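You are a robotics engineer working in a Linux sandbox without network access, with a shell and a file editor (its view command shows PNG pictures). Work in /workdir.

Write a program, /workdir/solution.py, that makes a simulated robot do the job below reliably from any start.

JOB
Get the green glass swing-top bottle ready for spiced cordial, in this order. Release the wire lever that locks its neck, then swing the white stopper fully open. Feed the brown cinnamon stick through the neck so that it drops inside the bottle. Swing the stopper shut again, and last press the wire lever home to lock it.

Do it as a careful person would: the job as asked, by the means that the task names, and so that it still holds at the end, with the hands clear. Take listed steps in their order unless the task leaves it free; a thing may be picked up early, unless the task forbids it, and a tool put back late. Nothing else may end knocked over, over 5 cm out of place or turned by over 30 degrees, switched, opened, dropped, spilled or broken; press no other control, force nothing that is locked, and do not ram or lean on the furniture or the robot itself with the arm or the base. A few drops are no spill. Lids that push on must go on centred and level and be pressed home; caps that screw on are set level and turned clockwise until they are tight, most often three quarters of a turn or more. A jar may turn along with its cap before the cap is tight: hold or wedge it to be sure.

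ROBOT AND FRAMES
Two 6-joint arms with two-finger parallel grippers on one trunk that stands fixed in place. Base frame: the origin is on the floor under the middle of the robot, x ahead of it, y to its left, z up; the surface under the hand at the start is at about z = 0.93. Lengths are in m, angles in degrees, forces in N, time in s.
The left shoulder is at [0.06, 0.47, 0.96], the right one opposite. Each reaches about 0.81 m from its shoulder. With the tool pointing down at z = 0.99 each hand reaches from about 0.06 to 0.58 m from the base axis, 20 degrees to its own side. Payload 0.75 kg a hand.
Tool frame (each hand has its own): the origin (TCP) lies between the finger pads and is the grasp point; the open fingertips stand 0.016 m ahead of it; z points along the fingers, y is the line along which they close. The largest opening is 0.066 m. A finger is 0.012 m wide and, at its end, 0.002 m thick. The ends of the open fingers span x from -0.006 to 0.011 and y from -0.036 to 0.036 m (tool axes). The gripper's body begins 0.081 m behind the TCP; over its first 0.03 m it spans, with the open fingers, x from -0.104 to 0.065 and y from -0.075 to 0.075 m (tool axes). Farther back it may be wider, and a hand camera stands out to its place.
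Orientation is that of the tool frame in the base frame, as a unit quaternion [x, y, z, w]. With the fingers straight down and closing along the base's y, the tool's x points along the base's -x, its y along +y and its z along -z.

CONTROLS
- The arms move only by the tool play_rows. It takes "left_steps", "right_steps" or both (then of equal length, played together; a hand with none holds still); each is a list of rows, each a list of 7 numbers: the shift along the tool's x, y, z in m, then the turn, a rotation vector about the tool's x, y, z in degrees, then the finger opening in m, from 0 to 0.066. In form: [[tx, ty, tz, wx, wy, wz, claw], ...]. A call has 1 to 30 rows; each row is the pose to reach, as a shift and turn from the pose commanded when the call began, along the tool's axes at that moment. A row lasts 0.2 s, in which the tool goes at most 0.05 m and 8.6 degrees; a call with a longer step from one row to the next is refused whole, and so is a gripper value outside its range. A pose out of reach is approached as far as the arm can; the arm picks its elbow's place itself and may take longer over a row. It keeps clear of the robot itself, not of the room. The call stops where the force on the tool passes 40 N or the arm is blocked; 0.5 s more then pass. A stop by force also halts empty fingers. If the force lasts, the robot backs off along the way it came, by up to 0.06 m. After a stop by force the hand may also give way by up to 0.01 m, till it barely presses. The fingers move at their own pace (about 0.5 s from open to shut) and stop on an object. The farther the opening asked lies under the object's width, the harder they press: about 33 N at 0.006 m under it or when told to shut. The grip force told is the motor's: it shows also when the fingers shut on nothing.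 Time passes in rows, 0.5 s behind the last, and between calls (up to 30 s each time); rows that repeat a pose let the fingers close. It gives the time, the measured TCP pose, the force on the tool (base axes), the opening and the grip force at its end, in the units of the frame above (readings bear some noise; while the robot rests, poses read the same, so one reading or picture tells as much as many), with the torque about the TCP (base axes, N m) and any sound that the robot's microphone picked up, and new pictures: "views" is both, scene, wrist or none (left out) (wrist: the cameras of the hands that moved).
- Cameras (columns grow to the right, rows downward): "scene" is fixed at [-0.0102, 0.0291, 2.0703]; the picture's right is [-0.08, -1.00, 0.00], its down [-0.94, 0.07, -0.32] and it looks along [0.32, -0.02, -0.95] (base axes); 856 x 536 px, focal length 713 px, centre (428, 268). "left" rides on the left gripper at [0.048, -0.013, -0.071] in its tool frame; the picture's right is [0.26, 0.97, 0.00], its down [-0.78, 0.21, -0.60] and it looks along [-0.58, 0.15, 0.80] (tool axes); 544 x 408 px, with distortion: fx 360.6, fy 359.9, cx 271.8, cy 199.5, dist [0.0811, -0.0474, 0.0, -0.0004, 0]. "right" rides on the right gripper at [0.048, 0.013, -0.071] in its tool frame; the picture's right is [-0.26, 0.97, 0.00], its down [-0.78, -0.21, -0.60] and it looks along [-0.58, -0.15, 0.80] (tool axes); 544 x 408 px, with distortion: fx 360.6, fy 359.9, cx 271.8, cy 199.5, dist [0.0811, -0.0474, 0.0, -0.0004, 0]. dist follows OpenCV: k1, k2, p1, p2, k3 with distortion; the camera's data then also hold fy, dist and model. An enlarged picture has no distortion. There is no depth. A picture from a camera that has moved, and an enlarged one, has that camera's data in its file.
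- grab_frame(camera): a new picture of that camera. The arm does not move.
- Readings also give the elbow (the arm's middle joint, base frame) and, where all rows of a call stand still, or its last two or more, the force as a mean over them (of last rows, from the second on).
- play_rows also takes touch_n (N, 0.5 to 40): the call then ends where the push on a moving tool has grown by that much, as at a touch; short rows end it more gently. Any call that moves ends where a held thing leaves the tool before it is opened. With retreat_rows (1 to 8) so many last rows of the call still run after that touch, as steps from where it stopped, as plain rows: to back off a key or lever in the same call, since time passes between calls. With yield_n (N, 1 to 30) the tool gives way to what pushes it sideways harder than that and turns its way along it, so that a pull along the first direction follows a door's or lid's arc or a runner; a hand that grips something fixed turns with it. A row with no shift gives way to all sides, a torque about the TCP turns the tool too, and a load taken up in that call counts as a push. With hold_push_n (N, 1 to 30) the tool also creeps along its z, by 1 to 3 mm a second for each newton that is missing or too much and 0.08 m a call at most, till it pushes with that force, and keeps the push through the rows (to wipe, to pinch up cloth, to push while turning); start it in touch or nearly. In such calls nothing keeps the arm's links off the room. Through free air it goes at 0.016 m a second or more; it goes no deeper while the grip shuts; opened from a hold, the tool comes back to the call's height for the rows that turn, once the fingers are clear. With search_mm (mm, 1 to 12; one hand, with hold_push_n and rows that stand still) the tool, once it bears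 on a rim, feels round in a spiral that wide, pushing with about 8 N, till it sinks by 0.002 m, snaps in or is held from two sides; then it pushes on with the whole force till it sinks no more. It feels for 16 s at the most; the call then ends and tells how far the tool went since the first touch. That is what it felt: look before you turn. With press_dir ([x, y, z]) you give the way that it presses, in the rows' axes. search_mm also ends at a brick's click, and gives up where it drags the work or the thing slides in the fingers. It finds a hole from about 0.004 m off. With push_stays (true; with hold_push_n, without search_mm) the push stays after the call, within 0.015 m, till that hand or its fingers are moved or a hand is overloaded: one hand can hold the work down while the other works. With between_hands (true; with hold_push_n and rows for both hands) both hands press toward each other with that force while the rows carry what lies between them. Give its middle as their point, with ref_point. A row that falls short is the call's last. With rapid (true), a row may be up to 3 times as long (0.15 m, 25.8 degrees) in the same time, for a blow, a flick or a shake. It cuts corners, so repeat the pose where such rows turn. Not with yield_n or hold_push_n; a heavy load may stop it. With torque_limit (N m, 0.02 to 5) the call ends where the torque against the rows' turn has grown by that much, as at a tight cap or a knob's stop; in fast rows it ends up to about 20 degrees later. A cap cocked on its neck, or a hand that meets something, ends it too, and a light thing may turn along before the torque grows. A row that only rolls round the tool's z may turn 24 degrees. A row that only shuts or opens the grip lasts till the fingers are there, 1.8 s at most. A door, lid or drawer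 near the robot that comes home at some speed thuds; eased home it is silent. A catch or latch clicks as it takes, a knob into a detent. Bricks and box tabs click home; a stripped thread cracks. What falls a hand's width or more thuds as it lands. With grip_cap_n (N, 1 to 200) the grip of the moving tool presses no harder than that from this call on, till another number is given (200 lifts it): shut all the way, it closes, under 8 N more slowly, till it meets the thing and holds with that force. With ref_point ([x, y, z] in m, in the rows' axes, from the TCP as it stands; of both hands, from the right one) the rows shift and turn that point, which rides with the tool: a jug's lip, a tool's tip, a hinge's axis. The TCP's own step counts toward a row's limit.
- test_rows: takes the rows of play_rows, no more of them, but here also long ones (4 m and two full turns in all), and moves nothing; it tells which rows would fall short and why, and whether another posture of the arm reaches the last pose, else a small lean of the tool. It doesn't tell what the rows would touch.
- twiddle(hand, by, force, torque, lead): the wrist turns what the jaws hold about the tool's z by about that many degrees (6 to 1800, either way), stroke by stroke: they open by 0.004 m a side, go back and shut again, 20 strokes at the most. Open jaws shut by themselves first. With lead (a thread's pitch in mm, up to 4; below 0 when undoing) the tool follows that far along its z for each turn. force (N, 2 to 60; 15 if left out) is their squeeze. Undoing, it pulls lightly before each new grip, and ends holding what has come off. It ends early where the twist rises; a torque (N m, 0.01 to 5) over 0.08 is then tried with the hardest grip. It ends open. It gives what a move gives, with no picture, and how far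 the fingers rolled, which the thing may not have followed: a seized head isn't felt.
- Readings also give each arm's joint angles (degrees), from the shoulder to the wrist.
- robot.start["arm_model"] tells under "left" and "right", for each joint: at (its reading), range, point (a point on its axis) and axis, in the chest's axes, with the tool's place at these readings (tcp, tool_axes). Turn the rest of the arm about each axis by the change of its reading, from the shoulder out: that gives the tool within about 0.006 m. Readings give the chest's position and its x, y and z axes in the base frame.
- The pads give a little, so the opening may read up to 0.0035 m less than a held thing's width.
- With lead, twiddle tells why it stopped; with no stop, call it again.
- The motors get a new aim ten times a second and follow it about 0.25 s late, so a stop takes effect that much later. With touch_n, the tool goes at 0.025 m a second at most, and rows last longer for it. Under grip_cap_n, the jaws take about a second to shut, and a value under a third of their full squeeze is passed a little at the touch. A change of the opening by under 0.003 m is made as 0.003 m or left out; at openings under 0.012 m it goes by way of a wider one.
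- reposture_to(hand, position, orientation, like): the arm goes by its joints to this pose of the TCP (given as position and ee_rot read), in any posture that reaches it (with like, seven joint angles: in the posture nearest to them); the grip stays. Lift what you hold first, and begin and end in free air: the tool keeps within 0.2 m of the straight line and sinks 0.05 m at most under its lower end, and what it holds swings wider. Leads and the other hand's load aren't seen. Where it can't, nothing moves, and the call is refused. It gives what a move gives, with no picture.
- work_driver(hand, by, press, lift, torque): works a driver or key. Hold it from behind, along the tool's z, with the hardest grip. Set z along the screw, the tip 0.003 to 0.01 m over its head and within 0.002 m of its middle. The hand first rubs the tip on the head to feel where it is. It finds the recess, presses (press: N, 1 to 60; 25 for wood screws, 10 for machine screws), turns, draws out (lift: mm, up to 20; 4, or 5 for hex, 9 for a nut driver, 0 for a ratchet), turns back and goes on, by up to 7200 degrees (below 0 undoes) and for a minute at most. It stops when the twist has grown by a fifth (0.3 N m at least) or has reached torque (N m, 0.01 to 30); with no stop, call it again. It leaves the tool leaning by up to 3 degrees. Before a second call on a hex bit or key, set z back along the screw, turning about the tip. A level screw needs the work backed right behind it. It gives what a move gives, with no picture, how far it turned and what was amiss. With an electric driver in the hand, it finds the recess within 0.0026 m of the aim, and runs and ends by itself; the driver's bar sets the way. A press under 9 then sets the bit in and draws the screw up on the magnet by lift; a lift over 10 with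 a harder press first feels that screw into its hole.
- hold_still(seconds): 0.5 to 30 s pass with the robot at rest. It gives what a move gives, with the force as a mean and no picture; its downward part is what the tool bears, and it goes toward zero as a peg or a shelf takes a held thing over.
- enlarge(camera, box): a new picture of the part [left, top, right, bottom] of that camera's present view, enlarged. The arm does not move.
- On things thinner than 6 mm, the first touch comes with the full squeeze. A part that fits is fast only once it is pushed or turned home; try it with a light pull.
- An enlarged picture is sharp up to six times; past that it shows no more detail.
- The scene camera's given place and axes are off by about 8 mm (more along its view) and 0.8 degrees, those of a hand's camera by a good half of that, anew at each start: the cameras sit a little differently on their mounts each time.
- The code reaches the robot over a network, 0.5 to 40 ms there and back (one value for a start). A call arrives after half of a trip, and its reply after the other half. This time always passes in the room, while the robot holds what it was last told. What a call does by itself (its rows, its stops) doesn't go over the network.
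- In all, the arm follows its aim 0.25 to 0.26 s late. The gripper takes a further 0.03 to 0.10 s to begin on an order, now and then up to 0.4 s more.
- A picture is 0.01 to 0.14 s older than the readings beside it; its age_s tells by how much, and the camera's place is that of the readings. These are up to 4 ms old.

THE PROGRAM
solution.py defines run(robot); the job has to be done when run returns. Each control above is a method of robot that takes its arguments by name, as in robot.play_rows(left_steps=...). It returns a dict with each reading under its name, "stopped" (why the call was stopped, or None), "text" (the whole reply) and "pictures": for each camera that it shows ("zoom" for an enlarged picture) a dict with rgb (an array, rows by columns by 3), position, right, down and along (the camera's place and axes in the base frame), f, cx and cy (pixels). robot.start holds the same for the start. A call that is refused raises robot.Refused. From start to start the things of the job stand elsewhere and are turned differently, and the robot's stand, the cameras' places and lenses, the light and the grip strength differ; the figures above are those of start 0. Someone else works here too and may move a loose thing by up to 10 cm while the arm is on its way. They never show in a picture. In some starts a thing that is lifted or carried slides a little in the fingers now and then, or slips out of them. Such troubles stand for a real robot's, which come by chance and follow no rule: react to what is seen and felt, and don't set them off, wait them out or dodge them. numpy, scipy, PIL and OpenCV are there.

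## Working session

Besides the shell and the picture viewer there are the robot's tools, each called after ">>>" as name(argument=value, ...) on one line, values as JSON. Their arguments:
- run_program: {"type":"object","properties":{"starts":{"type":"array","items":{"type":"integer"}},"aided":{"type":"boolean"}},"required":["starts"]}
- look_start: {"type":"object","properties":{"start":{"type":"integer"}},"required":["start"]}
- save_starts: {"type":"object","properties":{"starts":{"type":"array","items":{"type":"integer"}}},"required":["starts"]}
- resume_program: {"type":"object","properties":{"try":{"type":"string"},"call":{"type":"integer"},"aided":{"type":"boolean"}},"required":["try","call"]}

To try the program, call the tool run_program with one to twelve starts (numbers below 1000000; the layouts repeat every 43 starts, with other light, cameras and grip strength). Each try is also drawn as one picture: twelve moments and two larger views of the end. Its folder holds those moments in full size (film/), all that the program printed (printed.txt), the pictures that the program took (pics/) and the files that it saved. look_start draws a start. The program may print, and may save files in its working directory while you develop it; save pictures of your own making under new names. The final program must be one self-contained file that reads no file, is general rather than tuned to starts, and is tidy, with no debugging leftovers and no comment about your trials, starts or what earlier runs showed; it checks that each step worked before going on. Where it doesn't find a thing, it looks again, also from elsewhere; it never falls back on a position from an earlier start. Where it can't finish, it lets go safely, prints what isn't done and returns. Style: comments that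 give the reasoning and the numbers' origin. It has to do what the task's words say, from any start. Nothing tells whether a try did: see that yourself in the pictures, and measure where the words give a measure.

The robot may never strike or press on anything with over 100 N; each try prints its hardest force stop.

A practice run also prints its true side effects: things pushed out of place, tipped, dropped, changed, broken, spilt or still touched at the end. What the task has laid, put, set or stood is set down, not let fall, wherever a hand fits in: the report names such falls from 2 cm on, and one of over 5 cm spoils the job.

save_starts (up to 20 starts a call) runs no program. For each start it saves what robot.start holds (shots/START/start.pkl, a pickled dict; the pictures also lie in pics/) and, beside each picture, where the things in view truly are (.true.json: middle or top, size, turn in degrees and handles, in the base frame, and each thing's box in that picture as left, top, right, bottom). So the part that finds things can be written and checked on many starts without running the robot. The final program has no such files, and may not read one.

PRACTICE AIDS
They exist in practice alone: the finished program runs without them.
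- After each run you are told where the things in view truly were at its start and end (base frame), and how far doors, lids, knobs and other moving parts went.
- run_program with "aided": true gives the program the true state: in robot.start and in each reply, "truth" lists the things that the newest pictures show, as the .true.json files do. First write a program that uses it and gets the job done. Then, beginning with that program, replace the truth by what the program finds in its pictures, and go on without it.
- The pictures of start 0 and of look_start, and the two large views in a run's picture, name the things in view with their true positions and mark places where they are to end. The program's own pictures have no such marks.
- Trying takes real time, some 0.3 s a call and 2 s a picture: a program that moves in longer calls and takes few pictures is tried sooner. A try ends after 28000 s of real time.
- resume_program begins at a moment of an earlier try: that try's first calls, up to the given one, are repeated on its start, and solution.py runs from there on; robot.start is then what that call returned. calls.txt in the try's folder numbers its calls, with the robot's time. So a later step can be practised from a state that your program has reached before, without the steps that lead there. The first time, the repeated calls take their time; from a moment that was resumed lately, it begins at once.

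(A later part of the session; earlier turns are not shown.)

>>> run_program(starts=[1000,1001,1002,1003,1004,1005,1006,1007,1008,1009,1010,1011])

```text
start 1000: the program ran to its end; ended at 434 s after 258 calls; force stops 0; side effects: none; picture: runs/032_start1000/film.png
truly, at the start (base frame, m): apple bottle wire lever middle [0.432, 0.09, 1.107], turned to -0.0 degrees (shut 0.0, open 60.0); apple bottle stopper middle [0.439, 0.074, 1.142], turned to -0.0 degrees (shut 0.0, open 130.0); cinnamon stick middle [0.363, -0.246, 0.934], turned 171.0 degrees; apple bottle middle [0.439, 0.075, 1.032], turned -155.0 degrees; coffee mill crank middle [0.61, -0.456, 1.119], turned to -0.0 degrees (shut 0.0, open 360.0); pistachio middle [0.553, 0.535, 0.942], turned -120.0 degrees; pistachio middle [0.553, 0.559, 0.942], turned -100.0 degrees; pistachio middle [0.569, 0.524, 0.942], turned -68.0 degrees; pistachio middle [0.563, 0.547, 0.941], turned -86.0 degrees; pistachio middle [0.576, 0.534, 0.941], turned -33.0 degrees; coffee canister middle [0.58, -0.57, 0.97], turned -90.0 degrees; grey bowl middle [0.585, 0.547, 0.962], turned 0.0 degrees; pistachio middle [0.567, 0.577, 0.942], turned 174.0 degrees; pistachio middle [0.584, 0.519, 0.942], turned 30.0 degrees; pistachio middle [0.574, 0.566, 0.941], turned -148.0 degrees; coffee mill middle [0.61, -0.4, 1.011], turned -90.0 degrees
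truly, at the end (base frame, m): apple bottle wire lever middle [0.441, 0.095, 1.107], turned to -0.0 degrees (shut 0.0, open 60.0); apple bottle stopper middle [0.446, 0.079, 1.142], turned to -0.0 degrees (shut 0.0, open 130.0); cinnamon stick middle [0.438, 0.07, 0.968], turned -36.0 degrees; apple bottle middle [0.446, 0.08, 1.032], turned -160.0 degrees; coffee mill crank middle [0.61, -0.456, 1.119], turned to -0.0 degrees (shut 0.0, open 360.0); pistachio middle [0.553, 0.535, 0.942], turned -120.0 degrees; pistachio middle [0.553, 0.559, 0.942], turned -100.0 degrees; pistachio middle [0.569, 0.524, 0.942], turned -68.0 degrees; pistachio middle [0.563, 0.547, 0.941], turned -86.0 degrees; pistachio middle [0.576, 0.534, 0.941], turned -33.0 degrees; coffee canister middle [0.58, -0.57, 0.97], turned -90.0 degrees; grey bowl middle [0.585, 0.547, 0.962], turned 0.0 degrees; pistachio middle [0.567, 0.577, 0.942], turned 174.0 degrees; pistachio middle [0.584, 0.519, 0.942], turned 30.0 degrees; pistachio middle [0.574, 0.566, 0.941], turned -148.0 degrees; coffee mill middle [0.61, -0.4, 1.011], turned -90.0 degrees
truly, parts that move: apple bottle wire lever turns from 0 (shut) to 60 (open) degrees: -0 at the start, -0 to 60 on the way, -0 at the end; apple bottle stopper turns from 0 (shut) to 130 (open) degrees: -0 at the start, -0 to 130 on the way, -0 at the end; coffee mill crank turns from 0 (shut) to 360 (open) degrees: -0 at the start, -0 to -0 on the way, -0 at the end; mug wall cupboard flap turns from 0 (shut) to 85 (open) degrees: 0 at the start, 0 to 0 on the way, 0 at the end; baking cabinet top drawer slides from 0 (shut) to 400 (open) mm: 0 at the start, 0 to 0 on the way, 0 at the end; drawer unit top drawer slides from 0 (shut) to 400 (open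) mm: 0 at the start, 0 to 0 on the way, 0 at the end
Done.

start 1001: the program ran to its end; ended at 452 s after 291 calls; force stops 0; side effects: none; picture: runs/032_start1001/film.png
truly, at the start (base frame, m): apple bottle wire lever middle [0.379, 0.106, 1.107], turned to -0.0 degrees (shut 0.0, open 60.0); apple bottle stopper middle [0.396, 0.108, 1.142], turned to -0.0 degrees (shut 0.0, open 130.0); cinnamon stick middle [0.367, -0.173, 0.934], turned 157.0 degrees; apple bottle middle [0.395, 0.108, 1.032], turned -84.0 degrees; coffee mill crank middle [0.66, -0.506, 1.119], turned to -0.0 degrees (shut 0.0, open 360.0); pistachio middle [0.603, 0.485, 0.942], turned -120.0 degrees; pistachio middle [0.603, 0.509, 0.942], turned -100.0 degrees; pistachio middle [0.613, 0.497, 0.941], turned -86.0 degrees; pistachio middle [0.619, 0.474, 0.942], turned -68.0 degrees; pistachio middle [0.617, 0.527, 0.942], turned 174.0 degrees; pistachio middle [0.626, 0.484, 0.941], turned -33.0 degrees; grey bowl middle [0.635, 0.497, 0.962], turned 0.0 degrees; pistachio middle [0.624, 0.516, 0.941], turned -148.0 degrees; pistachio middle [0.634, 0.469, 0.942], turned 30.0 degrees; pistachio middle [0.636, 0.497, 0.941], turned 92.0 degrees; pistachio middle [0.635, 0.531, 0.943], turned 116.0 degrees
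truly, at the end (base frame, m): apple bottle wire lever middle [0.379, 0.104, 1.107], turned to -0.0 degrees (shut 0.0, open 60.0); apple bottle stopper middle [0.396, 0.106, 1.142], turned to -0.0 degrees (shut 0.0, open 130.0); cinnamon stick middle [0.399, 0.107, 0.969], turned 41.0 degrees; apple bottle middle [0.396, 0.106, 1.032], turned -84.0 degrees; coffee mill crank middle [0.66, -0.506, 1.119], turned to -0.0 degrees (shut 0.0, open 360.0); pistachio middle [0.603, 0.485, 0.942], turned -120.0 degrees; pistachio middle [0.603, 0.509, 0.942], turned -100.0 degrees; pistachio middle [0.613, 0.497, 0.941], turned -86.0 degrees; pistachio middle [0.619, 0.474, 0.942], turned -68.0 degrees; pistachio middle [0.617, 0.527, 0.942], turned 174.0 degrees; pistachio middle [0.626, 0.484, 0.941], turned -33.0 degrees; grey bowl middle [0.635, 0.497, 0.962], turned 0.0 degrees; pistachio middle [0.624, 0.516, 0.941], turned -148.0 degrees; pistachio middle [0.634, 0.469, 0.942], turned 30.0 degrees; grounds cup middle [0.636, -0.45, 0.967], turned -90.0 degrees; coffee mill middle [0.66, -0.45, 1.011], turned -90.0 degrees
truly, parts that move: apple bottle wire lever turns from 0 (shut) to 60 (open) degrees: -0 at the start, -0 to 60 on the way, -0 at the end; apple bottle stopper turns from 0 (shut) to 130 (open) degrees: -0 at the start, -0 to 130 on the way, -0 at the end; coffee mill crank turns from 0 (shut) to 360 (open) degrees: -0 at the start, -0 to -0 on the way, -0 at the end; baking cabinet top drawer slides from 0 (shut) to 400 (open) mm: 0 at the start, 0 to 0 on the way, 0 at the end; mug wall cupboard flap turns from 0 (shut) to 85 (open) degrees: 0 at the start, 0 to 0 on the way, 0 at the end; drawer unit top drawer slides from 0 (shut) to 400 (open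) mm: 0 at the start, 0 to 0 on the way, 0 at the end
Done.

start 1002: the program ran to its end; ended at 509 s after 317 calls; force stops 0; side effects: none; picture: runs/032_start1002/film.png
truly, at the start (base frame, m): apple bottle wire lever middle [0.514, 0.08, 1.107], turned to -0.0 degrees (shut 0.0, open 60.0); apple bottle stopper middle [0.531, 0.085, 1.142], turned to -0.0 degrees (shut 0.0, open 130.0); cinnamon stick middle [0.511, -0.207, 0.934], turned 165.0 degrees; apple bottle middle [0.53, 0.085, 1.032], turned -72.0 degrees; pistachio middle [0.613, 0.497, 0.941], turned -86.0 degrees; pistachio middle [0.619, 0.474, 0.942], turned -68.0 degrees; pistachio middle [0.617, 0.527, 0.942], turned 174.0 degrees; pistachio middle [0.626, 0.484, 0.941], turned -33.0 degrees; grey bowl middle [0.635, 0.497, 0.962], turned 0.0 degrees; pistachio middle [0.624, 0.516, 0.941], turned -148.0 degrees; pistachio middle [0.634, 0.469, 0.942], turned 30.0 degrees; pistachio middle [0.636, 0.497, 0.941], turned 92.0 degrees; grounds cup middle [0.636, -0.45, 0.967], turned -90.0 degrees; coffee mill middle [0.66, -0.45, 1.011], turned -90.0 degrees; pistachio middle [0.635, 0.531, 0.943], turned 116.0 degrees; pistachio middle [0.644, 0.483, 0.942], turned 19.0 degrees
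truly, at the end (base frame, m): apple bottle wire lever middle [0.523, 0.069, 1.107], turned to -0.0 degrees (shut 0.0, open 60.0); apple bottle stopper middle [0.539, 0.075, 1.142], turned to -0.0 degrees (shut 0.0, open 130.0); cinnamon stick middle [0.528, 0.083, 0.969], turned 48.0 degrees; apple bottle middle [0.539, 0.074, 1.032], turned -71.0 degrees; pistachio middle [0.613, 0.497, 0.941], turned -86.0 degrees; pistachio middle [0.619, 0.474, 0.942], turned -68.0 degrees; pistachio middle [0.617, 0.527, 0.942], turned 174.0 degrees; pistachio middle [0.626, 0.484, 0.941], turned -33.0 degrees; grey bowl middle [0.635, 0.497, 0.962], turned 0.0 degrees; pistachio middle [0.624, 0.516, 0.941], turned -148.0 degrees; pistachio middle [0.634, 0.469, 0.942], turned 30.0 degrees; grounds cup middle [0.636, -0.45, 0.967], turned -90.0 degrees; coffee mill middle [0.66, -0.45, 1.011], turned -90.0 degrees; pistachio middle [0.636, 0.497, 0.941], turned 92.0 degrees; pistachio middle [0.635, 0.531, 0.943], turned 116.0 degrees; pistachio middle [0.644, 0.483, 0.942], turned 19.0 degrees
truly, parts that move: apple bottle wire lever turns from 0 (shut) to 60 (open) degrees: -0 at the start, -0 to 60 on the way, -0 at the end; apple bottle stopper turns from 0 (shut) to 130 (open) degrees: -0 at the start, -0 to 130 on the way, -0 at the end; mug wall cupboard flap turns from 0 (shut) to 85 (open) degrees: 0 at the start, 0 to 0 on the way, 0 at the end; baking cabinet top drawer slides from 0 (shut) to 400 (open) mm: 0 at the start, 0 to 0 on the way, 0 at the end; drawer unit top drawer slides from 0 (shut) to 400 (open) mm: 0 at the start, 0 to 0 on the way, 0 at the end; coffee mill crank turns from 0 (shut) to 360 (open) degrees: -0 at the start, -0 to -0 on the way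, -0 at the end
Done.

start 1003: the program ran to its end; ended at 370 s after 232 calls; force stops 0; side effects: none; picture: runs/032_start1003/film.png
truly, at the start (base frame, m): apple bottle wire lever middle [0.556, 0.042, 1.107], turned to -0.0 degrees (shut 0.0, open 60.0); apple bottle stopper middle [0.54, 0.049, 1.142], turned to -0.0 degrees (shut 0.0, open 130.0); cinnamon stick middle [0.342, -0.082, 0.934], turned 40.0 degrees; apple bottle middle [0.541, 0.049, 1.032], turned 64.0 degrees; coffee mill crank middle [0.61, -0.456, 1.119], turned to -0.0 degrees (shut 0.0, open 360.0); pistachio middle [0.553, 0.535, 0.942], turned -120.0 degrees; pistachio middle [0.553, 0.559, 0.942], turned -100.0 degrees; pistachio middle [0.569, 0.524, 0.942], turned -68.0 degrees; pistachio middle [0.563, 0.547, 0.941], turned -86.0 degrees; coffee canister middle [0.58, -0.57, 0.97], turned -90.0 degrees; pistachio middle [0.576, 0.534, 0.941], turned -33.0 degrees; grey bowl middle [0.585, 0.547, 0.962], turned 0.0 degrees; pistachio middle [0.567, 0.577, 0.942], turned 174.0 degrees; pistachio middle [0.584, 0.519, 0.942], turned 30.0 degrees; pistachio middle [0.574, 0.566, 0.941], turned -148.0 degrees; coffee mill middle [0.61, -0.4, 1.011], turned -90.0 degrees
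truly, at the end (base frame, m): apple bottle wire lever middle [0.557, 0.039, 1.107], turned to -0.0 degrees (shut 0.0, open 60.0); apple bottle stopper middle [0.542, 0.046, 1.142], turned to -0.0 degrees (shut 0.0, open 130.0); cinnamon stick middle [0.541, 0.059, 0.968], turned -5.0 degrees; apple bottle middle [0.542, 0.045, 1.032], turned 66.0 degrees; coffee mill crank middle [0.61, -0.456, 1.119], turned to -0.0 degrees (shut 0.0, open 360.0); pistachio middle [0.553, 0.535, 0.942], turned -120.0 degrees; pistachio middle [0.553, 0.559, 0.942], turned -100.0 degrees; pistachio middle [0.569, 0.524, 0.942], turned -68.0 degrees; pistachio middle [0.563, 0.547, 0.941], turned -86.0 degrees; pistachio middle [0.576, 0.534, 0.941], turned -33.0 degrees; coffee canister middle [0.58, -0.57, 0.97], turned -90.0 degrees; grey bowl middle [0.585, 0.547, 0.962], turned 0.0 degrees; pistachio middle [0.567, 0.577, 0.942], turned 174.0 degrees; pistachio middle [0.584, 0.519, 0.942], turned 30.0 degrees; pistachio middle [0.574, 0.566, 0.941], turned -148.0 degrees; coffee mill middle [0.61, -0.4, 1.011], turned -90.0 degrees
truly, parts that move: apple bottle wire lever turns from 0 (shut) to 60 (open) degrees: -0 at the start, -0 to 60 on the way, -0 at the end; apple bottle stopper turns from 0 (shut) to 130 (open) degrees: -0 at the start, -0 to 130 on the way, -0 at the end; coffee mill crank turns from 0 (shut) to 360 (open) degrees: -0 at the start, -0 to -0 on the way, -0 at the end; mug wall cupboard flap turns from 0 (shut) to 85 (open) degrees: 0 at the start, 0 to 0 on the way, 0 at the end; baking cabinet top drawer slides from 0 (shut) to 400 (open) mm: 0 at the start, 0 to 0 on the way, 0 at the end; drawer unit top drawer slides from 0 (shut) to 400 (open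) mm: 0 at the start, 0 to 0 on the way, 0 at the end; coffee maker switch turns from 0 (shut) to 24 (open) degrees: -0 at the start, -0 to -0 on the way, -0 at the end; drawer unit third drawer slides from 0 (shut) to 400 (open) mm: 0 at the start, 0 to 0 on the way, 0 at the end
Done.

start 1004: the program ran to its end; ended at 424 s after 263 calls; force stops 0; side effects: none; picture: runs/032_start1004/film.png
truly, at the start (base frame, m): apple bottle wire lever middle [0.423, 0.044, 1.107], turned to -0.0 degrees (shut 0.0, open 60.0); apple bottle stopper middle [0.42, 0.061, 1.142], turned to -0.0 degrees (shut 0.0, open 130.0); cinnamon stick middle [0.523, -0.219, 0.934], turned 108.0 degrees; apple bottle middle [0.42, 0.06, 1.032], turned 9.0 degrees; coffee mill crank middle [0.66, -0.506, 1.119], turned to -0.0 degrees (shut 0.0, open 360.0); pistachio middle [0.603, 0.485, 0.942], turned -120.0 degrees; pistachio middle [0.603, 0.509, 0.942], turned -100.0 degrees; pistachio middle [0.613, 0.497, 0.941], turned -86.0 degrees; pistachio middle [0.619, 0.474, 0.942], turned -68.0 degrees; pistachio middle [0.617, 0.527, 0.942], turned 174.0 degrees; pistachio middle [0.626, 0.484, 0.941], turned -33.0 degrees; grey bowl middle [0.635, 0.497, 0.962], turned 0.0 degrees; pistachio middle [0.624, 0.516, 0.941], turned -148.0 degrees; pistachio middle [0.634, 0.469, 0.942], turned 30.0 degrees; pistachio middle [0.636, 0.497, 0.941], turned 92.0 degrees; grounds cup middle [0.636, -0.45, 0.967], turned -90.0 degrees
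truly, at the end (base frame, m): apple bottle wire lever middle [0.43, 0.026, 1.107], turned to -0.0 degrees (shut 0.0, open 60.0); apple bottle stopper middle [0.429, 0.043, 1.142], turned to -0.0 degrees (shut 0.0, open 130.0); cinnamon stick middle [0.438, 0.052, 0.968], turned 136.0 degrees; apple bottle middle [0.43, 0.042, 1.032], turned 3.0 degrees; coffee mill crank middle [0.66, -0.506, 1.119], turned to -0.0 degrees (shut 0.0, open 360.0); pistachio middle [0.603, 0.485, 0.942], turned -120.0 degrees; pistachio middle [0.603, 0.509, 0.942], turned -100.0 degrees; pistachio middle [0.613, 0.497, 0.941], turned -86.0 degrees; pistachio middle [0.619, 0.474, 0.942], turned -68.0 degrees; pistachio middle [0.617, 0.527, 0.942], turned 174.0 degrees; pistachio middle [0.626, 0.484, 0.941], turned -33.0 degrees; grey bowl middle [0.635, 0.497, 0.962], turned 0.0 degrees; pistachio middle [0.624, 0.516, 0.941], turned -148.0 degrees; pistachio middle [0.634, 0.469, 0.942], turned 30.0 degrees; pistachio middle [0.636, 0.497, 0.941], turned 92.0 degrees; grounds cup middle [0.636, -0.45, 0.967], turned -90.0 degrees
truly, parts that move: apple bottle wire lever turns from 0 (shut) to 60 (open) degrees: -0 at the start, -0 to 60 on the way, -0 at the end; apple bottle stopper turns from 0 (shut) to 130 (open) degrees: -0 at the start, -0 to 130 on the way, -0 at the end; coffee mill crank turns from 0 (shut) to 360 (open) degrees: -0 at the start, -0 to -0 on the way, -0 at the end; mug wall cupboard flap turns from 0 (shut) to 85 (open) degrees: 0 at the start, 0 to 0 on the way, 0 at the end; baking cabinet top drawer slides from 0 (shut) to 400 (open) mm: 0 at the start, 0 to 0 on the way, 0 at the end; drawer unit top drawer slides from 0 (shut) to 400 (open) mm: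 0 at the start, 0 to 0 on the way, 0 at the end
Done.

start 1005: the program ran to its end; ended at 836 s after 473 calls; force stops 0; side effects: none; picture: runs/032_start1005/film.png
truly, at the start (base frame, m): apple bottle wire lever middle [0.369, 0.012, 1.107], turned to -0.0 degrees (shut 0.0, open 60.0); apple bottle stopper middle [0.385, 0.006, 1.142], turned to -0.0 degrees (shut 0.0, open 130.0); cinnamon stick middle [0.451, -0.047, 0.934], turned 0.0 degrees; apple bottle middle [0.384, 0.006, 1.032], turned -112.0 degrees; pistachio middle [0.653, 0.485, 0.942], turned -120.0 degrees; pistachio middle [0.653, 0.509, 0.942], turned -100.0 degrees; pistachio middle [0.663, 0.497, 0.941], turned -86.0 degrees; pistachio middle [0.669, 0.474, 0.942], turned -68.0 degrees; pistachio middle [0.667, 0.527, 0.942], turned 174.0 degrees; pistachio middle [0.676, 0.484, 0.941], turned -33.0 degrees; pistachio middle [0.674, 0.516, 0.941], turned -148.0 degrees; grey bowl middle [0.685, 0.497, 0.962], turned 0.0 degrees; pistachio middle [0.684, 0.469, 0.942], turned 30.0 degrees; pistachio middle [0.686, 0.497, 0.941], turned 92.0 degrees; pistachio middle [0.685, 0.531, 0.943], turned 116.0 degrees; grounds cup middle [0.686, -0.45, 0.967], turned -90.0 degrees
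truly, at the end (base frame, m): apple bottle wire lever middle [0.367, 0.01, 1.107], turned to -0.0 degrees (shut 0.0, open 60.0); apple bottle stopper middle [0.383, 0.004, 1.142], turned to -0.0 degrees (shut 0.0, open 130.0); cinnamon stick middle [0.38, 0.003, 0.969], turned 2.0 degrees; apple bottle middle [0.382, 0.004, 1.032], turned -110.0 degrees; coffee mill crank middle [0.71, -0.506, 1.119], turned to -0.0 degrees (shut 0.0, open 360.0); pistachio middle [0.653, 0.485, 0.942], turned -120.0 degrees; pistachio middle [0.653, 0.509, 0.942], turned -100.0 degrees; pistachio middle [0.663, 0.497, 0.941], turned -86.0 degrees; pistachio middle [0.669, 0.474, 0.942], turned -68.0 degrees; pistachio middle [0.667, 0.527, 0.942], turned 174.0 degrees; pistachio middle [0.676, 0.484, 0.941], turned -33.0 degrees; pistachio middle [0.674, 0.516, 0.941], turned -148.0 degrees; grey bowl middle [0.685, 0.497, 0.962], turned 0.0 degrees; pistachio middle [0.684, 0.469, 0.942], turned 30.0 degrees; grounds cup middle [0.686, -0.45, 0.967], turned -90.0 degrees; pistachio middle [0.686, 0.497, 0.941], turned 92.0 degrees
truly, parts that move: apple bottle wire lever turns from 0 (shut) to 60 (open) degrees: -0 at the start, -0 to 60 on the way, -0 at the end; apple bottle stopper turns from 0 (shut) to 130 (open) degrees: -0 at the start, -0 to 130 on the way, -0 at the end; drawer unit top drawer slides from 0 (shut) to 400 (open) mm: 0 at the start, 0 to 0 on the way, 0 at the end; coffee mill crank turns from 0 (shut) to 360 (open) degrees: -0 at the start, -0 to -0 on the way, -0 at the end; baking cabinet top drawer slides from 0 (shut) to 400 (open) mm: 0 at the start, 0 to 0 on the way, 0 at the end; drawer unit third drawer slides from 0 (shut) to 400 (open) mm: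 0 at the start, 0 to 0 on the way, 0 at the end
Could not drop the cinnamon stick into the bottle: the right arm cannot reach that far.
Could not drop the cinnamon stick into the bottle: a joint of the right arm cannot turn that far.
Could not swing the stopper shut: a joint of the right arm cannot turn that far.
Done.

start 1006: the program ran to its end; ended at 1008 s after 677 calls; force stops 0; side effects: none; picture: runs/032_start1006/film.png
truly, at the start (base frame, m): apple bottle wire lever middle [0.641, 0.132, 1.107], turned to -0.0 degrees (shut 0.0, open 60.0); apple bottle stopper middle [0.624, 0.127, 1.142], turned to -0.0 degrees (shut 0.0, open 130.0); cinnamon stick middle [0.476, -0.239, 0.934], turned -39.0 degrees; apple bottle middle [0.625, 0.127, 1.032], turned 108.0 degrees; pistachio middle [0.653, 0.485, 0.942], turned -120.0 degrees; pistachio middle [0.653, 0.509, 0.942], turned -100.0 degrees; pistachio middle [0.663, 0.497, 0.941], turned -86.0 degrees; pistachio middle [0.669, 0.474, 0.942], turned -68.0 degrees; pistachio middle [0.667, 0.527, 0.942], turned 174.0 degrees; pistachio middle [0.676, 0.484, 0.941], turned -33.0 degrees; pistachio middle [0.674, 0.516, 0.941], turned -148.0 degrees; grey bowl middle [0.685, 0.497, 0.962], turned 0.0 degrees; pistachio middle [0.684, 0.469, 0.942], turned 30.0 degrees; pistachio middle [0.686, 0.497, 0.941], turned 92.0 degrees; pistachio middle [0.685, 0.531, 0.943], turned 116.0 degrees; grounds cup middle [0.686, -0.45, 0.967], turned -90.0 degrees
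truly, at the end (base frame, m): apple bottle wire lever middle [0.648, 0.133, 1.107], turned to -0.0 degrees (shut 0.0, open 60.0); apple bottle stopper middle [0.632, 0.128, 1.142], turned to -0.0 degrees (shut 0.0, open 130.0); cinnamon stick middle [0.646, 0.129, 0.969], turned 4.0 degrees; apple bottle middle [0.633, 0.128, 1.032], turned 107.0 degrees; pistachio middle [0.653, 0.485, 0.942], turned -120.0 degrees; pistachio middle [0.653, 0.509, 0.942], turned -100.0 degrees; pistachio middle [0.663, 0.497, 0.941], turned -86.0 degrees; pistachio middle [0.669, 0.474, 0.942], turned -68.0 degrees; pistachio middle [0.667, 0.527, 0.942], turned 174.0 degrees; pistachio middle [0.676, 0.484, 0.941], turned -33.0 degrees; pistachio middle [0.674, 0.516, 0.941], turned -148.0 degrees; grey bowl middle [0.685, 0.497, 0.962], turned 0.0 degrees; pistachio middle [0.684, 0.469, 0.942], turned 30.0 degrees; pistachio middle [0.686, 0.497, 0.941], turned 92.0 degrees; pistachio middle [0.685, 0.531, 0.943], turned 116.0 degrees; grounds cup middle [0.686, -0.45, 0.967], turned -90.0 degrees
truly, parts that move: apple bottle wire lever turns from 0 (shut) to 60 (open) degrees: -0 at the start, -0 to 60 on the way, -0 at the end; apple bottle stopper turns from 0 (shut) to 130 (open) degrees: -0 at the start, -0 to 130 on the way, -0 at the end; drawer unit top drawer slides from 0 (shut) to 400 (open) mm: 0 at the start, 0 to 0 on the way, 0 at the end; coffee mill crank turns from 0 (shut) to 360 (open) degrees: -0 at the start, -0 to -0 on the way, -0 at the end; baking cabinet top drawer slides from 0 (shut) to 400 (open) mm: 0 at the start, 0 to 0 on the way, 0 at the end
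Could not put the bottle back: the lever has come open again.
Could not put the bottle back: the lever has come open again.
Could not put the bottle back: the lever has come open again.
Done.

start 1007: the program ran to its end; ended at 370 s after 229 calls; force stops 0; side effects: none; picture: runs/032_start1007/film.png
truly, at the start (base frame, m): apple bottle wire lever middle [0.591, 0.149, 1.107], turned to -0.0 degrees (shut 0.0, open 60.0); apple bottle stopper middle [0.581, 0.135, 1.142], turned to -0.0 degrees (shut 0.0, open 130.0); cinnamon stick middle [0.481, -0.104, 0.934], turned 141.0 degrees; apple bottle middle [0.581, 0.136, 1.032], turned 142.0 degrees; coffee mill crank middle [0.71, -0.506, 1.119], turned to -0.0 degrees (shut 0.0, open 360.0); pistachio middle [0.653, 0.485, 0.942], turned -120.0 degrees; pistachio middle [0.653, 0.509, 0.942], turned -100.0 degrees; pistachio middle [0.663, 0.497, 0.941], turned -86.0 degrees; pistachio middle [0.669, 0.474, 0.942], turned -68.0 degrees; pistachio middle [0.667, 0.527, 0.942], turned 174.0 degrees; pistachio middle [0.676, 0.484, 0.941], turned -33.0 degrees; pistachio middle [0.674, 0.516, 0.941], turned -148.0 degrees; grey bowl middle [0.685, 0.497, 0.962], turned 0.0 degrees; pistachio middle [0.684, 0.469, 0.942], turned 30.0 degrees; pistachio middle [0.686, 0.497, 0.941], turned 92.0 degrees; pistachio middle [0.685, 0.531, 0.943], turned 116.0 degrees
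truly, at the end (base frame, m): apple bottle wire lever middle [0.586, 0.159, 1.107], turned to -0.0 degrees (shut 0.0, open 60.0); apple bottle stopper middle [0.577, 0.145, 1.142], turned to -0.0 degrees (shut 0.0, open 130.0); cinnamon stick middle [0.577, 0.145, 0.969], turned -89.0 degrees; apple bottle middle [0.577, 0.145, 1.032], turned 146.0 degrees; coffee mill crank middle [0.71, -0.506, 1.119], turned to -0.0 degrees (shut 0.0, open 360.0); pistachio middle [0.653, 0.485, 0.942], turned -120.0 degrees; pistachio middle [0.653, 0.509, 0.942], turned -100.0 degrees; pistachio middle [0.663, 0.497, 0.941], turned -86.0 degrees; pistachio middle [0.669, 0.474, 0.942], turned -68.0 degrees; pistachio middle [0.667, 0.527, 0.942], turned 174.0 degrees; pistachio middle [0.676, 0.484, 0.941], turned -33.0 degrees; pistachio middle [0.674, 0.516, 0.941], turned -148.0 degrees; grey bowl middle [0.685, 0.497, 0.962], turned 0.0 degrees; pistachio middle [0.684, 0.469, 0.942], turned 30.0 degrees; pistachio middle [0.686, 0.497, 0.941], turned 92.0 degrees; pistachio middle [0.685, 0.531, 0.943], turned 116.0 degrees
truly, parts that move: apple bottle wire lever turns from 0 (shut) to 60 (open) degrees: -0 at the start, -0 to 60 on the way, -0 at the end; apple bottle stopper turns from 0 (shut) to 130 (open) degrees: -0 at the start, -0 to 130 on the way, -0 at the end; coffee mill crank turns from 0 (shut) to 360 (open) degrees: -0 at the start, -0 to -0 on the way, -0 at the end; drawer unit top drawer slides from 0 (shut) to 400 (open) mm: 0 at the start, 0 to 0 on the way, 0 at the end; baking cabinet top drawer slides from 0 (shut) to 400 (open) mm: 0 at the start, 0 to 0 on the way, 0 at the end; drawer unit third drawer slides from 0 (shut) to 400 (open) mm: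 0 at the start, 0 to 0 on the way, 0 at the end
Done.

start 1008: the program ran to its end; ended at 487 s after 321 calls; force stops 0; side effects: none; picture: runs/032_start1008/film.png
truly, at the start (base frame, m): apple bottle wire lever middle [0.425, -0.003, 1.107], turned to -0.0 degrees (shut 0.0, open 60.0); apple bottle stopper middle [0.428, -0.02, 1.142], turned to -0.0 degrees (shut 0.0, open 130.0); cinnamon stick middle [0.373, -0.118, 0.934], turned -49.0 degrees; apple bottle middle [0.428, -0.019, 1.032], turned -170.0 degrees; pistachio middle [0.617, 0.427, 0.942], turned 174.0 degrees; pistachio middle [0.613, 0.397, 0.941], turned -86.0 degrees; dip bowl middle [0.605, 0.595, 0.96], turned 0.0 degrees; pistachio middle [0.624, 0.416, 0.941], turned -148.0 degrees; pistachio middle [0.619, 0.374, 0.942], turned -68.0 degrees; grey bowl middle [0.635, 0.397, 0.962], turned 0.0 degrees; pistachio middle [0.635, 0.431, 0.943], turned 116.0 degrees; pistachio middle [0.626, 0.384, 0.941], turned -33.0 degrees; pistachio middle [0.636, 0.397, 0.941], turned 92.0 degrees; pistachio middle [0.643, 0.41, 0.941], turned 145.0 degrees; grounds cup middle [0.636, -0.55, 0.967], turned -90.0 degrees; coffee mill middle [0.66, -0.55, 1.011], turned -90.0 degrees
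truly, at the end (base frame, m): apple bottle wire lever middle [0.414, 0.006, 1.107], turned to -0.0 degrees (shut 0.0, open 60.0); apple bottle stopper middle [0.42, -0.01, 1.142], turned to -0.0 degrees (shut 0.0, open 130.0); apple bottle middle [0.42, -0.009, 1.032], turned -157.0 degrees; pistachio middle [0.617, 0.427, 0.942], turned 174.0 degrees; pistachio middle [0.613, 0.397, 0.941], turned -86.0 degrees; dip bowl middle [0.605, 0.595, 0.96], turned 0.0 degrees; pistachio middle [0.624, 0.416, 0.941], turned -148.0 degrees; pistachio middle [0.619, 0.374, 0.942], turned -68.0 degrees; grey bowl middle [0.635, 0.397, 0.962], turned 0.0 degrees; pistachio middle [0.635, 0.431, 0.943], turned 116.0 degrees; pistachio middle [0.626, 0.384, 0.941], turned -33.0 degrees; pistachio middle [0.636, 0.397, 0.941], turned 92.0 degrees; grounds cup middle [0.636, -0.55, 0.967], turned -90.0 degrees; coffee mill middle [0.66, -0.55, 1.011], turned -90.0 degrees; pistachio middle [0.643, 0.41, 0.941], turned 145.0 degrees; pistachio middle [0.634, 0.369, 0.942], turned 30.0 degrees
truly, parts that move: apple bottle wire lever turns from 0 (shut) to 60 (open) degrees: -0 at the start, -0 to 60 on the way, -0 at the end; apple bottle stopper turns from 0 (shut) to 130 (open) degrees: -0 at the start, -0 to 130 on the way, -0 at the end; drawer unit top drawer slides from 0 (shut) to 400 (open) mm: 0 at the start, 0 to 0 on the way, 0 at the end; coffee mill crank turns from 0 (shut) to 360 (open) degrees: -0 at the start, -0 to -0 on the way, -0 at the end
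Done.

start 1009: the program ran to its end; ended at 366 s after 218 calls; force stops 0; side effects: none; picture: runs/032_start1009/film.png
truly, at the start (base frame, m): apple bottle wire lever middle [0.348, 0.072, 1.107], turned to -0.0 degrees (shut 0.0, open 60.0); apple bottle stopper middle [0.356, 0.087, 1.142], turned to -0.0 degrees (shut 0.0, open 130.0); cinnamon stick middle [0.343, -0.163, 0.934], turned -141.0 degrees; apple bottle middle [0.356, 0.086, 1.032], turned -30.0 degrees; pistachio middle [0.603, 0.459, 0.942], turned -100.0 degrees; pistachio middle [0.603, 0.435, 0.942], turned -120.0 degrees; pistachio middle [0.613, 0.447, 0.941], turned -86.0 degrees; pistachio middle [0.617, 0.477, 0.942], turned 174.0 degrees; pistachio middle [0.619, 0.424, 0.942], turned -68.0 degrees; pistachio middle [0.624, 0.466, 0.941], turned -148.0 degrees; grey bowl middle [0.635, 0.447, 0.962], turned 0.0 degrees; pistachio middle [0.626, 0.434, 0.941], turned -33.0 degrees; pistachio middle [0.635, 0.481, 0.943], turned 116.0 degrees; pistachio middle [0.636, 0.447, 0.941], turned 92.0 degrees; pistachio middle [0.634, 0.419, 0.942], turned 30.0 degrees; grounds cup middle [0.636, -0.5, 0.967], turned -90.0 degrees
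truly, at the end (base frame, m): apple bottle wire lever middle [0.343, 0.067, 1.107], turned to -0.0 degrees (shut 0.0, open 60.0); apple bottle stopper middle [0.352, 0.081, 1.142], turned to -0.0 degrees (shut 0.0, open 130.0); cinnamon stick middle [0.349, 0.095, 0.969], turned 118.0 degrees; apple bottle middle [0.351, 0.081, 1.032], turned -31.0 degrees; pistachio middle [0.603, 0.459, 0.942], turned -100.0 degrees; pistachio middle [0.603, 0.435, 0.942], turned -120.0 degrees; pistachio middle [0.613, 0.447, 0.941], turned -86.0 degrees; pistachio middle [0.617, 0.477, 0.942], turned 174.0 degrees; pistachio middle [0.619, 0.424, 0.942], turned -68.0 degrees; pistachio middle [0.624, 0.466, 0.941], turned -148.0 degrees; grey bowl middle [0.635, 0.447, 0.962], turned 0.0 degrees; pistachio middle [0.626, 0.434, 0.941], turned -33.0 degrees; pistachio middle [0.635, 0.481, 0.943], turned 116.0 degrees; pistachio middle [0.636, 0.447, 0.941], turned 92.0 degrees; pistachio middle [0.634, 0.419, 0.942], turned 30.0 degrees; grounds cup middle [0.636, -0.5, 0.967], turned -90.0 degrees
truly, parts that move: apple bottle wire lever turns from 0 (shut) to 60 (open) degrees: -0 at the start, -0 to 60 on the way, -0 at the end; apple bottle stopper turns from 0 (shut) to 130 (open) degrees: -0 at the start, -0 to 130 on the way, -0 at the end; drawer unit top drawer slides from 0 (shut) to 400 (open) mm: 0 at the start, 0 to 0 on the way, 0 at the end; coffee mill crank turns from 0 (shut) to 360 (open) degrees: -0 at the start, -0 to -0 on the way, -0 at the end; baking cabinet top drawer slides from 0 (shut) to 400 (open) mm: 0 at the start, 0 to 0 on the way, 0 at the end; drawer unit third drawer slides from 0 (shut) to 400 (open) mm: 0 at the start, 0 to 0 on the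 way, 0 at the end
Done.

start 1010: the program ran to its end; ended at 535 s after 346 calls; force stops 0; side effects: none; picture: runs/032_start1010/film.png
truly, at the start (base frame, m): apple bottle wire lever middle [0.436, 0.014, 1.107], turned to -0.0 degrees (shut 0.0, open 60.0); apple bottle stopper middle [0.451, 0.005, 1.142], turned to -0.0 degrees (shut 0.0, open 130.0); cinnamon stick middle [0.427, -0.273, 0.934], turned 149.0 degrees; apple bottle middle [0.45, 0.005, 1.032], turned -124.0 degrees; pistachio middle [0.653, 0.485, 0.942], turned -120.0 degrees; pistachio middle [0.653, 0.509, 0.942], turned -100.0 degrees; pistachio middle [0.663, 0.497, 0.941], turned -86.0 degrees; pistachio middle [0.669, 0.474, 0.942], turned -68.0 degrees; pistachio middle [0.667, 0.527, 0.942], turned 174.0 degrees; pistachio middle [0.676, 0.484, 0.941], turned -33.0 degrees; pistachio middle [0.674, 0.516, 0.941], turned -148.0 degrees; grey bowl middle [0.685, 0.497, 0.962], turned 0.0 degrees; pistachio middle [0.684, 0.469, 0.942], turned 30.0 degrees; pistachio middle [0.686, 0.497, 0.941], turned 92.0 degrees; pistachio middle [0.685, 0.531, 0.943], turned 116.0 degrees; grounds cup middle [0.686, -0.45, 0.967], turned -90.0 degrees
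truly, at the end (base frame, m): apple bottle wire lever middle [0.441, 0.008, 1.107], turned to -0.0 degrees (shut 0.0, open 60.0); apple bottle stopper middle [0.455, -0.001, 1.142], turned to -0.0 degrees (shut 0.0, open 130.0); cinnamon stick middle [0.456, -0.014, 0.969], turned 15.0 degrees; apple bottle middle [0.455, -0.001, 1.032], turned -122.0 degrees; pistachio middle [0.653, 0.485, 0.942], turned -120.0 degrees; pistachio middle [0.653, 0.509, 0.942], turned -100.0 degrees; pistachio middle [0.663, 0.497, 0.941], turned -86.0 degrees; pistachio middle [0.669, 0.474, 0.942], turned -68.0 degrees; pistachio middle [0.667, 0.527, 0.942], turned 174.0 degrees; pistachio middle [0.676, 0.484, 0.941], turned -33.0 degrees; pistachio middle [0.674, 0.516, 0.941], turned -148.0 degrees; grey bowl middle [0.685, 0.497, 0.962], turned 0.0 degrees; pistachio middle [0.684, 0.469, 0.942], turned 30.0 degrees; pistachio middle [0.686, 0.497, 0.941], turned 92.0 degrees; pistachio middle [0.685, 0.531, 0.943], turned 116.0 degrees; grounds cup middle [0.686, -0.45, 0.967], turned -90.0 degrees
truly, parts that move: apple bottle wire lever turns from 0 (shut) to 60 (open) degrees: -0 at the start, -0 to 60 on the way, -0 at the end; apple bottle stopper turns from 0 (shut) to 130 (open) degrees: -0 at the start, -0 to 130 on the way, -0 at the end; drawer unit top drawer slides from 0 (shut) to 400 (open) mm: 0 at the start, 0 to 0 on the way, 0 at the end; coffee mill crank turns from 0 (shut) to 360 (open) degrees: -0 at the start, -0 to -0 on the way, -0 at the end; baking cabinet top drawer slides from 0 (shut) to 400 (open) mm: 0 at the start, 0 to 0 on the way, 0 at the end
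Done.

start 1011: the program ran to its end; ended at 385 s after 235 calls; force stops 0; side effects: none; picture: runs/032_start1011/film.png
truly, at the start (base frame, m): apple bottle wire lever middle [0.329, 0.072, 1.107], turned to -0.0 degrees (shut 0.0, open 60.0); apple bottle stopper middle [0.344, 0.081, 1.142], turned to -0.0 degrees (shut 0.0, open 130.0); cinnamon stick middle [0.462, -0.067, 0.934], turned -79.0 degrees; apple bottle middle [0.343, 0.081, 1.032], turned -58.0 degrees; coffee mill crank middle [0.66, -0.506, 1.119], turned to -0.0 degrees (shut 0.0, open 360.0); pistachio middle [0.603, 0.485, 0.942], turned -120.0 degrees; pistachio middle [0.603, 0.509, 0.942], turned -100.0 degrees; pistachio middle [0.613, 0.497, 0.941], turned -86.0 degrees; pistachio middle [0.619, 0.474, 0.942], turned -68.0 degrees; pistachio middle [0.617, 0.527, 0.942], turned 174.0 degrees; pistachio middle [0.626, 0.484, 0.941], turned -33.0 degrees; grey bowl middle [0.635, 0.497, 0.962], turned 0.0 degrees; pistachio middle [0.624, 0.516, 0.941], turned -148.0 degrees; pistachio middle [0.634, 0.469, 0.942], turned 30.0 degrees; pistachio middle [0.636, 0.497, 0.941], turned 92.0 degrees; pistachio middle [0.635, 0.531, 0.943], turned 116.0 degrees
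truly, at the end (base frame, m): apple bottle wire lever middle [0.322, 0.066, 1.107], turned to -0.0 degrees (shut 0.0, open 60.0); apple bottle stopper middle [0.338, 0.073, 1.142], turned to -0.0 degrees (shut 0.0, open 130.0); cinnamon stick middle [0.337, 0.073, 0.961], turned -40.0 degrees; apple bottle middle [0.337, 0.073, 1.032], turned -63.0 degrees; coffee mill crank middle [0.66, -0.506, 1.119], turned to -0.0 degrees (shut 0.0, open 360.0); pistachio middle [0.603, 0.485, 0.942], turned -120.0 degrees; pistachio middle [0.603, 0.509, 0.942], turned -100.0 degrees; pistachio middle [0.613, 0.497, 0.941], turned -86.0 degrees; pistachio middle [0.619, 0.474, 0.942], turned -68.0 degrees; pistachio middle [0.617, 0.527, 0.942], turned 174.0 degrees; pistachio middle [0.626, 0.484, 0.941], turned -33.0 degrees; grey bowl middle [0.635, 0.497, 0.962], turned 0.0 degrees; pistachio middle [0.624, 0.516, 0.941], turned -148.0 degrees; pistachio middle [0.634, 0.469, 0.942], turned 30.0 degrees; pistachio middle [0.636, 0.497, 0.941], turned 92.0 degrees; pistachio middle [0.635, 0.531, 0.943], turned 116.0 degrees
truly, parts that move: apple bottle wire lever turns from 0 (shut) to 60 (open) degrees: -0 at the start, -0 to 60 on the way, -0 at the end; apple bottle stopper turns from 0 (shut) to 130 (open) degrees: -0 at the start, -0 to 130 on the way, -0 at the end; coffee mill crank turns from 0 (shut) to 360 (open) degrees: -0 at the start, -0 to -0 on the way, -0 at the end; baking cabinet top drawer slides from 0 (shut) to 400 (open) mm: 0 at the start, 0 to 0 on the way, 0 at the end; drawer unit top drawer slides from 0 (shut) to 400 (open) mm: 0 at the start, 0 to 0 on the way, 0 at the end; drawer unit third drawer slides from 0 (shut) to 400 (open) mm: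 0 at the start, 0 to 0 on the way, 0 at the end
Done.
```

```bash
cd /workdir; cmp core.py solution.py && echo same; ls runs/032_start1008 runs/032_start1008/film; ls runs/032_start1008/pics | tail -8; ls runs/032_start1006/pics | wc -l; head -5 runs/032_start1006/calls.txt | cut -c1-250; cat runs/032_start1006/printed.txt
```

```text
same
runs/032_start1008:
calls.txt
film
film.png
pics
printed.txt
solution.py

runs/032_start1008/film:
00_0s.png
01_20s.png
02_46s.png
03_73s.png
04_100s.png
05_127s.png
06_163s.png
07_212s.png
08_269s.png
09_328s.png
10_411s.png
11_487s.png
348_zoom.json
348_zoom.png
351_zoom.json
351_zoom.png
354_zoom.json
354_zoom.png
355_zoom.json
355_zoom.png
478
1 0.4 s grab_frame
2 2.0 s enlarge
3 2.4 s grab_frame
4 2.6 s enlarge
5 5.6 s play_rows
Could not put the bottle back: the lever has come open again.
Could not put the bottle back: the lever has come open again.
Could not put the bottle back: the lever has come open again.
Done.
```

View /workdir/runs/032_start1008/film.png

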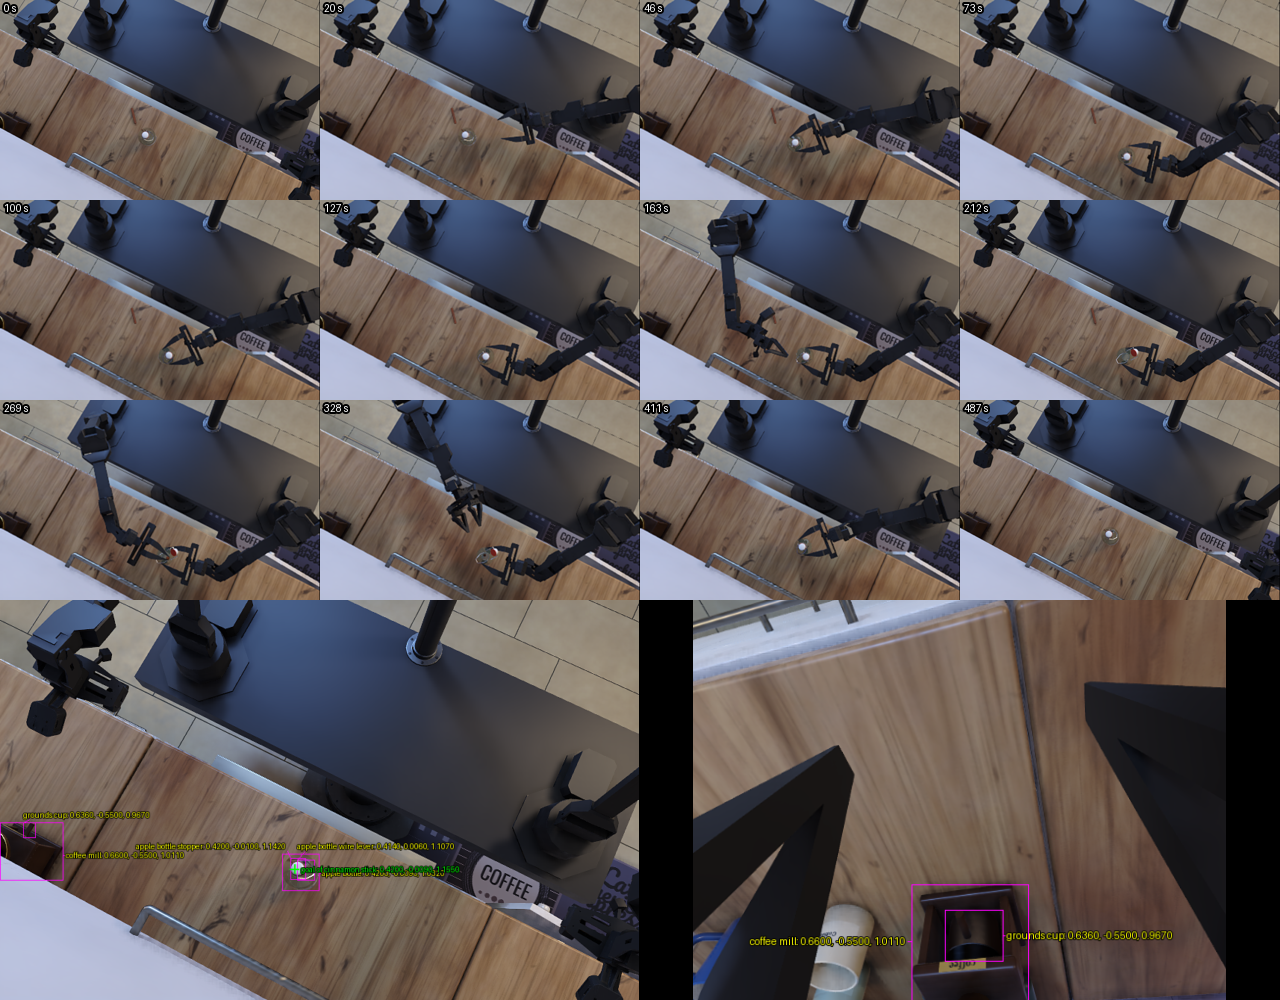

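```bash
cd /workdir && cat runs/032_start1006/pics/$(ls runs/032_start1006/pics | grep json | tail -1); echo; grep -v "play_rows" runs/032_start1006/calls.txt | awk '{printf "%s:%s:%s ", $1,$2,substr($4,1,3)}' | tail -c 2600; echo; ls runs/032_start1006/pics | grep png | tr '\n' ' ' | sed 's/.png//g' | tail -c 1800
```

```text
{"position": [0.5507, 0.1224, 1.025], "right": [0.3173, 0.9289, -0.1912], "down": [-0.5278, 0.3404, 0.7781], "along": [0.7879, -0.1459, 0.5983], "f": 456.9, "cx": 294.9, "cy": 150.4, "age_s": 0.033}
21.1:enl 203:325.6:enl 206:327.6:enl 209:330.6:enl 211:333.8:enl 213:336.5:enl 215:339.6:enl 217:342.4:enl 219:345.3:enl 221:348.3:enl 223:351.5:enl 225:354.4:enl 227:357.3:enl 229:360.1:enl 231:362.8:enl 235:367.9:enl 238:371.6:enl 239:372.9:enl 242:384.0:rep 244:386.1:gra 245:386.3:enl 246:387.1:enl 248:393.2:rep 251:397.4:enl 253:402.8:enl 255:404.8:enl 257:406.5:enl 259:408.2:enl 261:409.9:enl 265:413.5:enl 268:416.5:enl 270:419.5:enl 272:422.5:enl 274:425.6:enl 276:428.5:enl 278:431.7:enl 280:434.7:enl 282:437.9:enl 284:441.3:enl 286:444.2:enl 288:447.3:enl 290:450.4:enl 297:459.1:enl 300:463.4:enl 302:467.0:enl 304:468.7:enl 307:471.6:enl 311:479.3:rep 314:483.9:enl 316:487.4:enl 318:489.3:enl 329:506.4:enl 332:515.5:rep 335:519.0:enl 337:521.9:enl 339:523.6:enl 342:526.3:enl 345:529.4:enl 351:537.9:enl 354:541.6:enl 358:546.0:enl 361:549.0:enl 363:552.1:enl 365:555.2:enl 367:558.2:enl 369:561.2:enl 371:564.5:enl 373:567.9:enl 375:571.1:enl 377:574.1:enl 379:577.2:enl 381:580.1:enl 383:582.6:enl 387:587.6:enl 390:591.2:enl 391:592.4:enl 394:603.8:rep 396:606.0:gra 397:606.1:enl 398:607.0:enl 400:613.1:rep 403:617.3:enl 405:622.8:enl 407:624.8:enl 409:626.6:enl 411:628.3:enl 413:630.1:enl 418:634.6:enl 421:636.7:enl 424:639.7:enl 426:642.5:enl 428:645.3:enl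 430:647.8:enl 432:650.6:enl 434:653.7:enl 436:656.6:enl 438:659.8:enl 440:663.0:enl 442:666.2:enl 444:669.0:enl 446:671.9:enl 453:680.8:enl 456:684.8:enl 458:688.5:enl 460:690.2:enl 462:692.0:enl 466:699.7:rep 469:704.4:enl 472:708.3:enl 474:710.2:enl 485:727.3:enl 488:736.4:rep 491:739.8:enl 493:742.8:enl 495:744.5:enl 498:747.1:enl 501:750.2:enl 503:753.3:enl 505:757.0:enl 507:759.7:enl 509:762.4:enl 511:765.7:enl 513:768.8:enl 515:771.8:enl 517:774.6:enl 519:777.5:enl 521:780.3:enl 523:783.0:enl 527:788.0:enl 530:792.0:enl 531:793.1:enl 534:804.1:rep 536:806.2:gra 537:806.4:enl 538:807.3:enl 540:813.5:rep 543:817.8:enl 545:823.6:enl 547:825.6:enl 549:827.4:enl 551:829.1:enl 553:830.9:enl 556:833.5:enl 559:837.0:enl 561:840.2:enl 563:842.9:enl 565:845.4:enl 567:848.2:enl 569:851.0:enl 571:854.1:enl 573:857.0:enl 575:860.0:enl 577:863.3:enl 579:866.0:enl 581:868.9:enl 587:876.3:enl 590:880.0:enl 592:883.7:enl 594:885.4:enl 599:890.1:enl 603:897.8:rep 607:903.4:enl 609:907.0:enl 612:909.8:enl 625:928.7:enl 628:937.8:rep 631:941.2:enl 633:944.3:enl 635:946.1:enl 639:949.6:enl 642:952.6:enl 644:955.5:enl 646:958.5:enl 648:961.4:enl 650:964.1:enl 652:967.5:enl 654:970.6:enl 656:973.5:enl 658:976.5:enl 660:979.2:enl 662:982.1:enl 664:984.6:enl 668:989.7:enl 671:993.3:enl 672:994.4:enl 675:1005.4:rep 
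zoom 130_zoom 133_zoom 146_zoom 148_zoom 151_zoom 152_zoom 155_zoom 156_zoom 161_zoom 162_zoom 166_zoom 167_zoom 176_scene 177_zoom 178_zoom 179_zoom 180_zoom 188_zoom 190_zoom 196_zoom 207_zoom 209_zoom 214_zoom 220_zoom 227_zoom 229_zoom 231_zoom 237_zoom 240_zoom 243_zoom 245_zoom 247_zoom 249_zoom 252_zoom 254_zoom 256_zoom 258_zoom 260_zoom 262_zoom 264_zoom 267_zoom 271_zoom 274_zoom 275_zoom 281_scene 282_zoom 283_zoom 288_zoom 290_zoom 292_zoom 295_zoom 297_zoom 299_zoom 303_zoom 306_zoom 308_zoom 310_zoom 312_zoom 315_zoom 317_zoom 319_zoom 321_zoom 323_zoom 325_zoom 327_zoom 329_zoom 337_zoom 340_zoom 342_zoom 344_zoom 347_zoom 355_zoom 357_zoom 359_zoom 371_zoom 377_zoom 379_zoom 381_zoom 384_zoom 387_zoom 394_zoom 397_zoom 401_zoom 404_zoom 406_zoom 408_zoom 410_zoom 412_zoom 415_zoom 417_zoom 419_zoom 421_zoom 423_zoom 425_zoom 427_zoom 431_zoom 434_zoom 435_zoom 441_scene 442_zoom 443_zoom 448_zoom 450_zoom 452_zoom 454_zoom 456_zoom 458_zoom 463_zoom 466_zoom 470_zoom 472_zoom 474_zoom 476_zoom 478_zoom 480_zoom 482_zoom 484_zoom 486_zoom 488_zoom 490_zoom 493_zoom 500_zoom 503_zoom 505_zoom 507_zoom 509_zoom 516_zoom 520_zoom 522_zoom 533_zoom 539_zoom 541_zoom 543_zoom 547_zoom 550_zoom 552_zoom 554_zoom 556_zoom 558_zoom 560_zoom 562_zoom 564_zoom 566_zoom 568_zoom 570_zoom 572_zoom 577_zoom 580_zoom 581_zoom 586_scene 587_zoom 588_zoom 593_zoom 595_zoom 597_zoom 599_zoom 601_zoom 603_zoom 606_zoom 609_zoom 611_zoom 613_zoom 615_zoom 617_zoom 620_zoom 622_zoom 624_zoom 626_zoom 628_zoom 630_zoom 632_zoom 638_zoom 641_zoom 643_zoom 645_zoom 650_zoom 659_zoom 661_zoom 664_zoom 677_zoom 683_zoom 685_zoom 688_zoom 692_zoom 695_zoom 697_zoom 699_zoom 701_zoom 703_zoom 705_zoom 707_zoom 709_zoom 711_zoom 713_zoom 715_zoom 717_zoom 721_zoom 724_zoom 725_zoom 
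```

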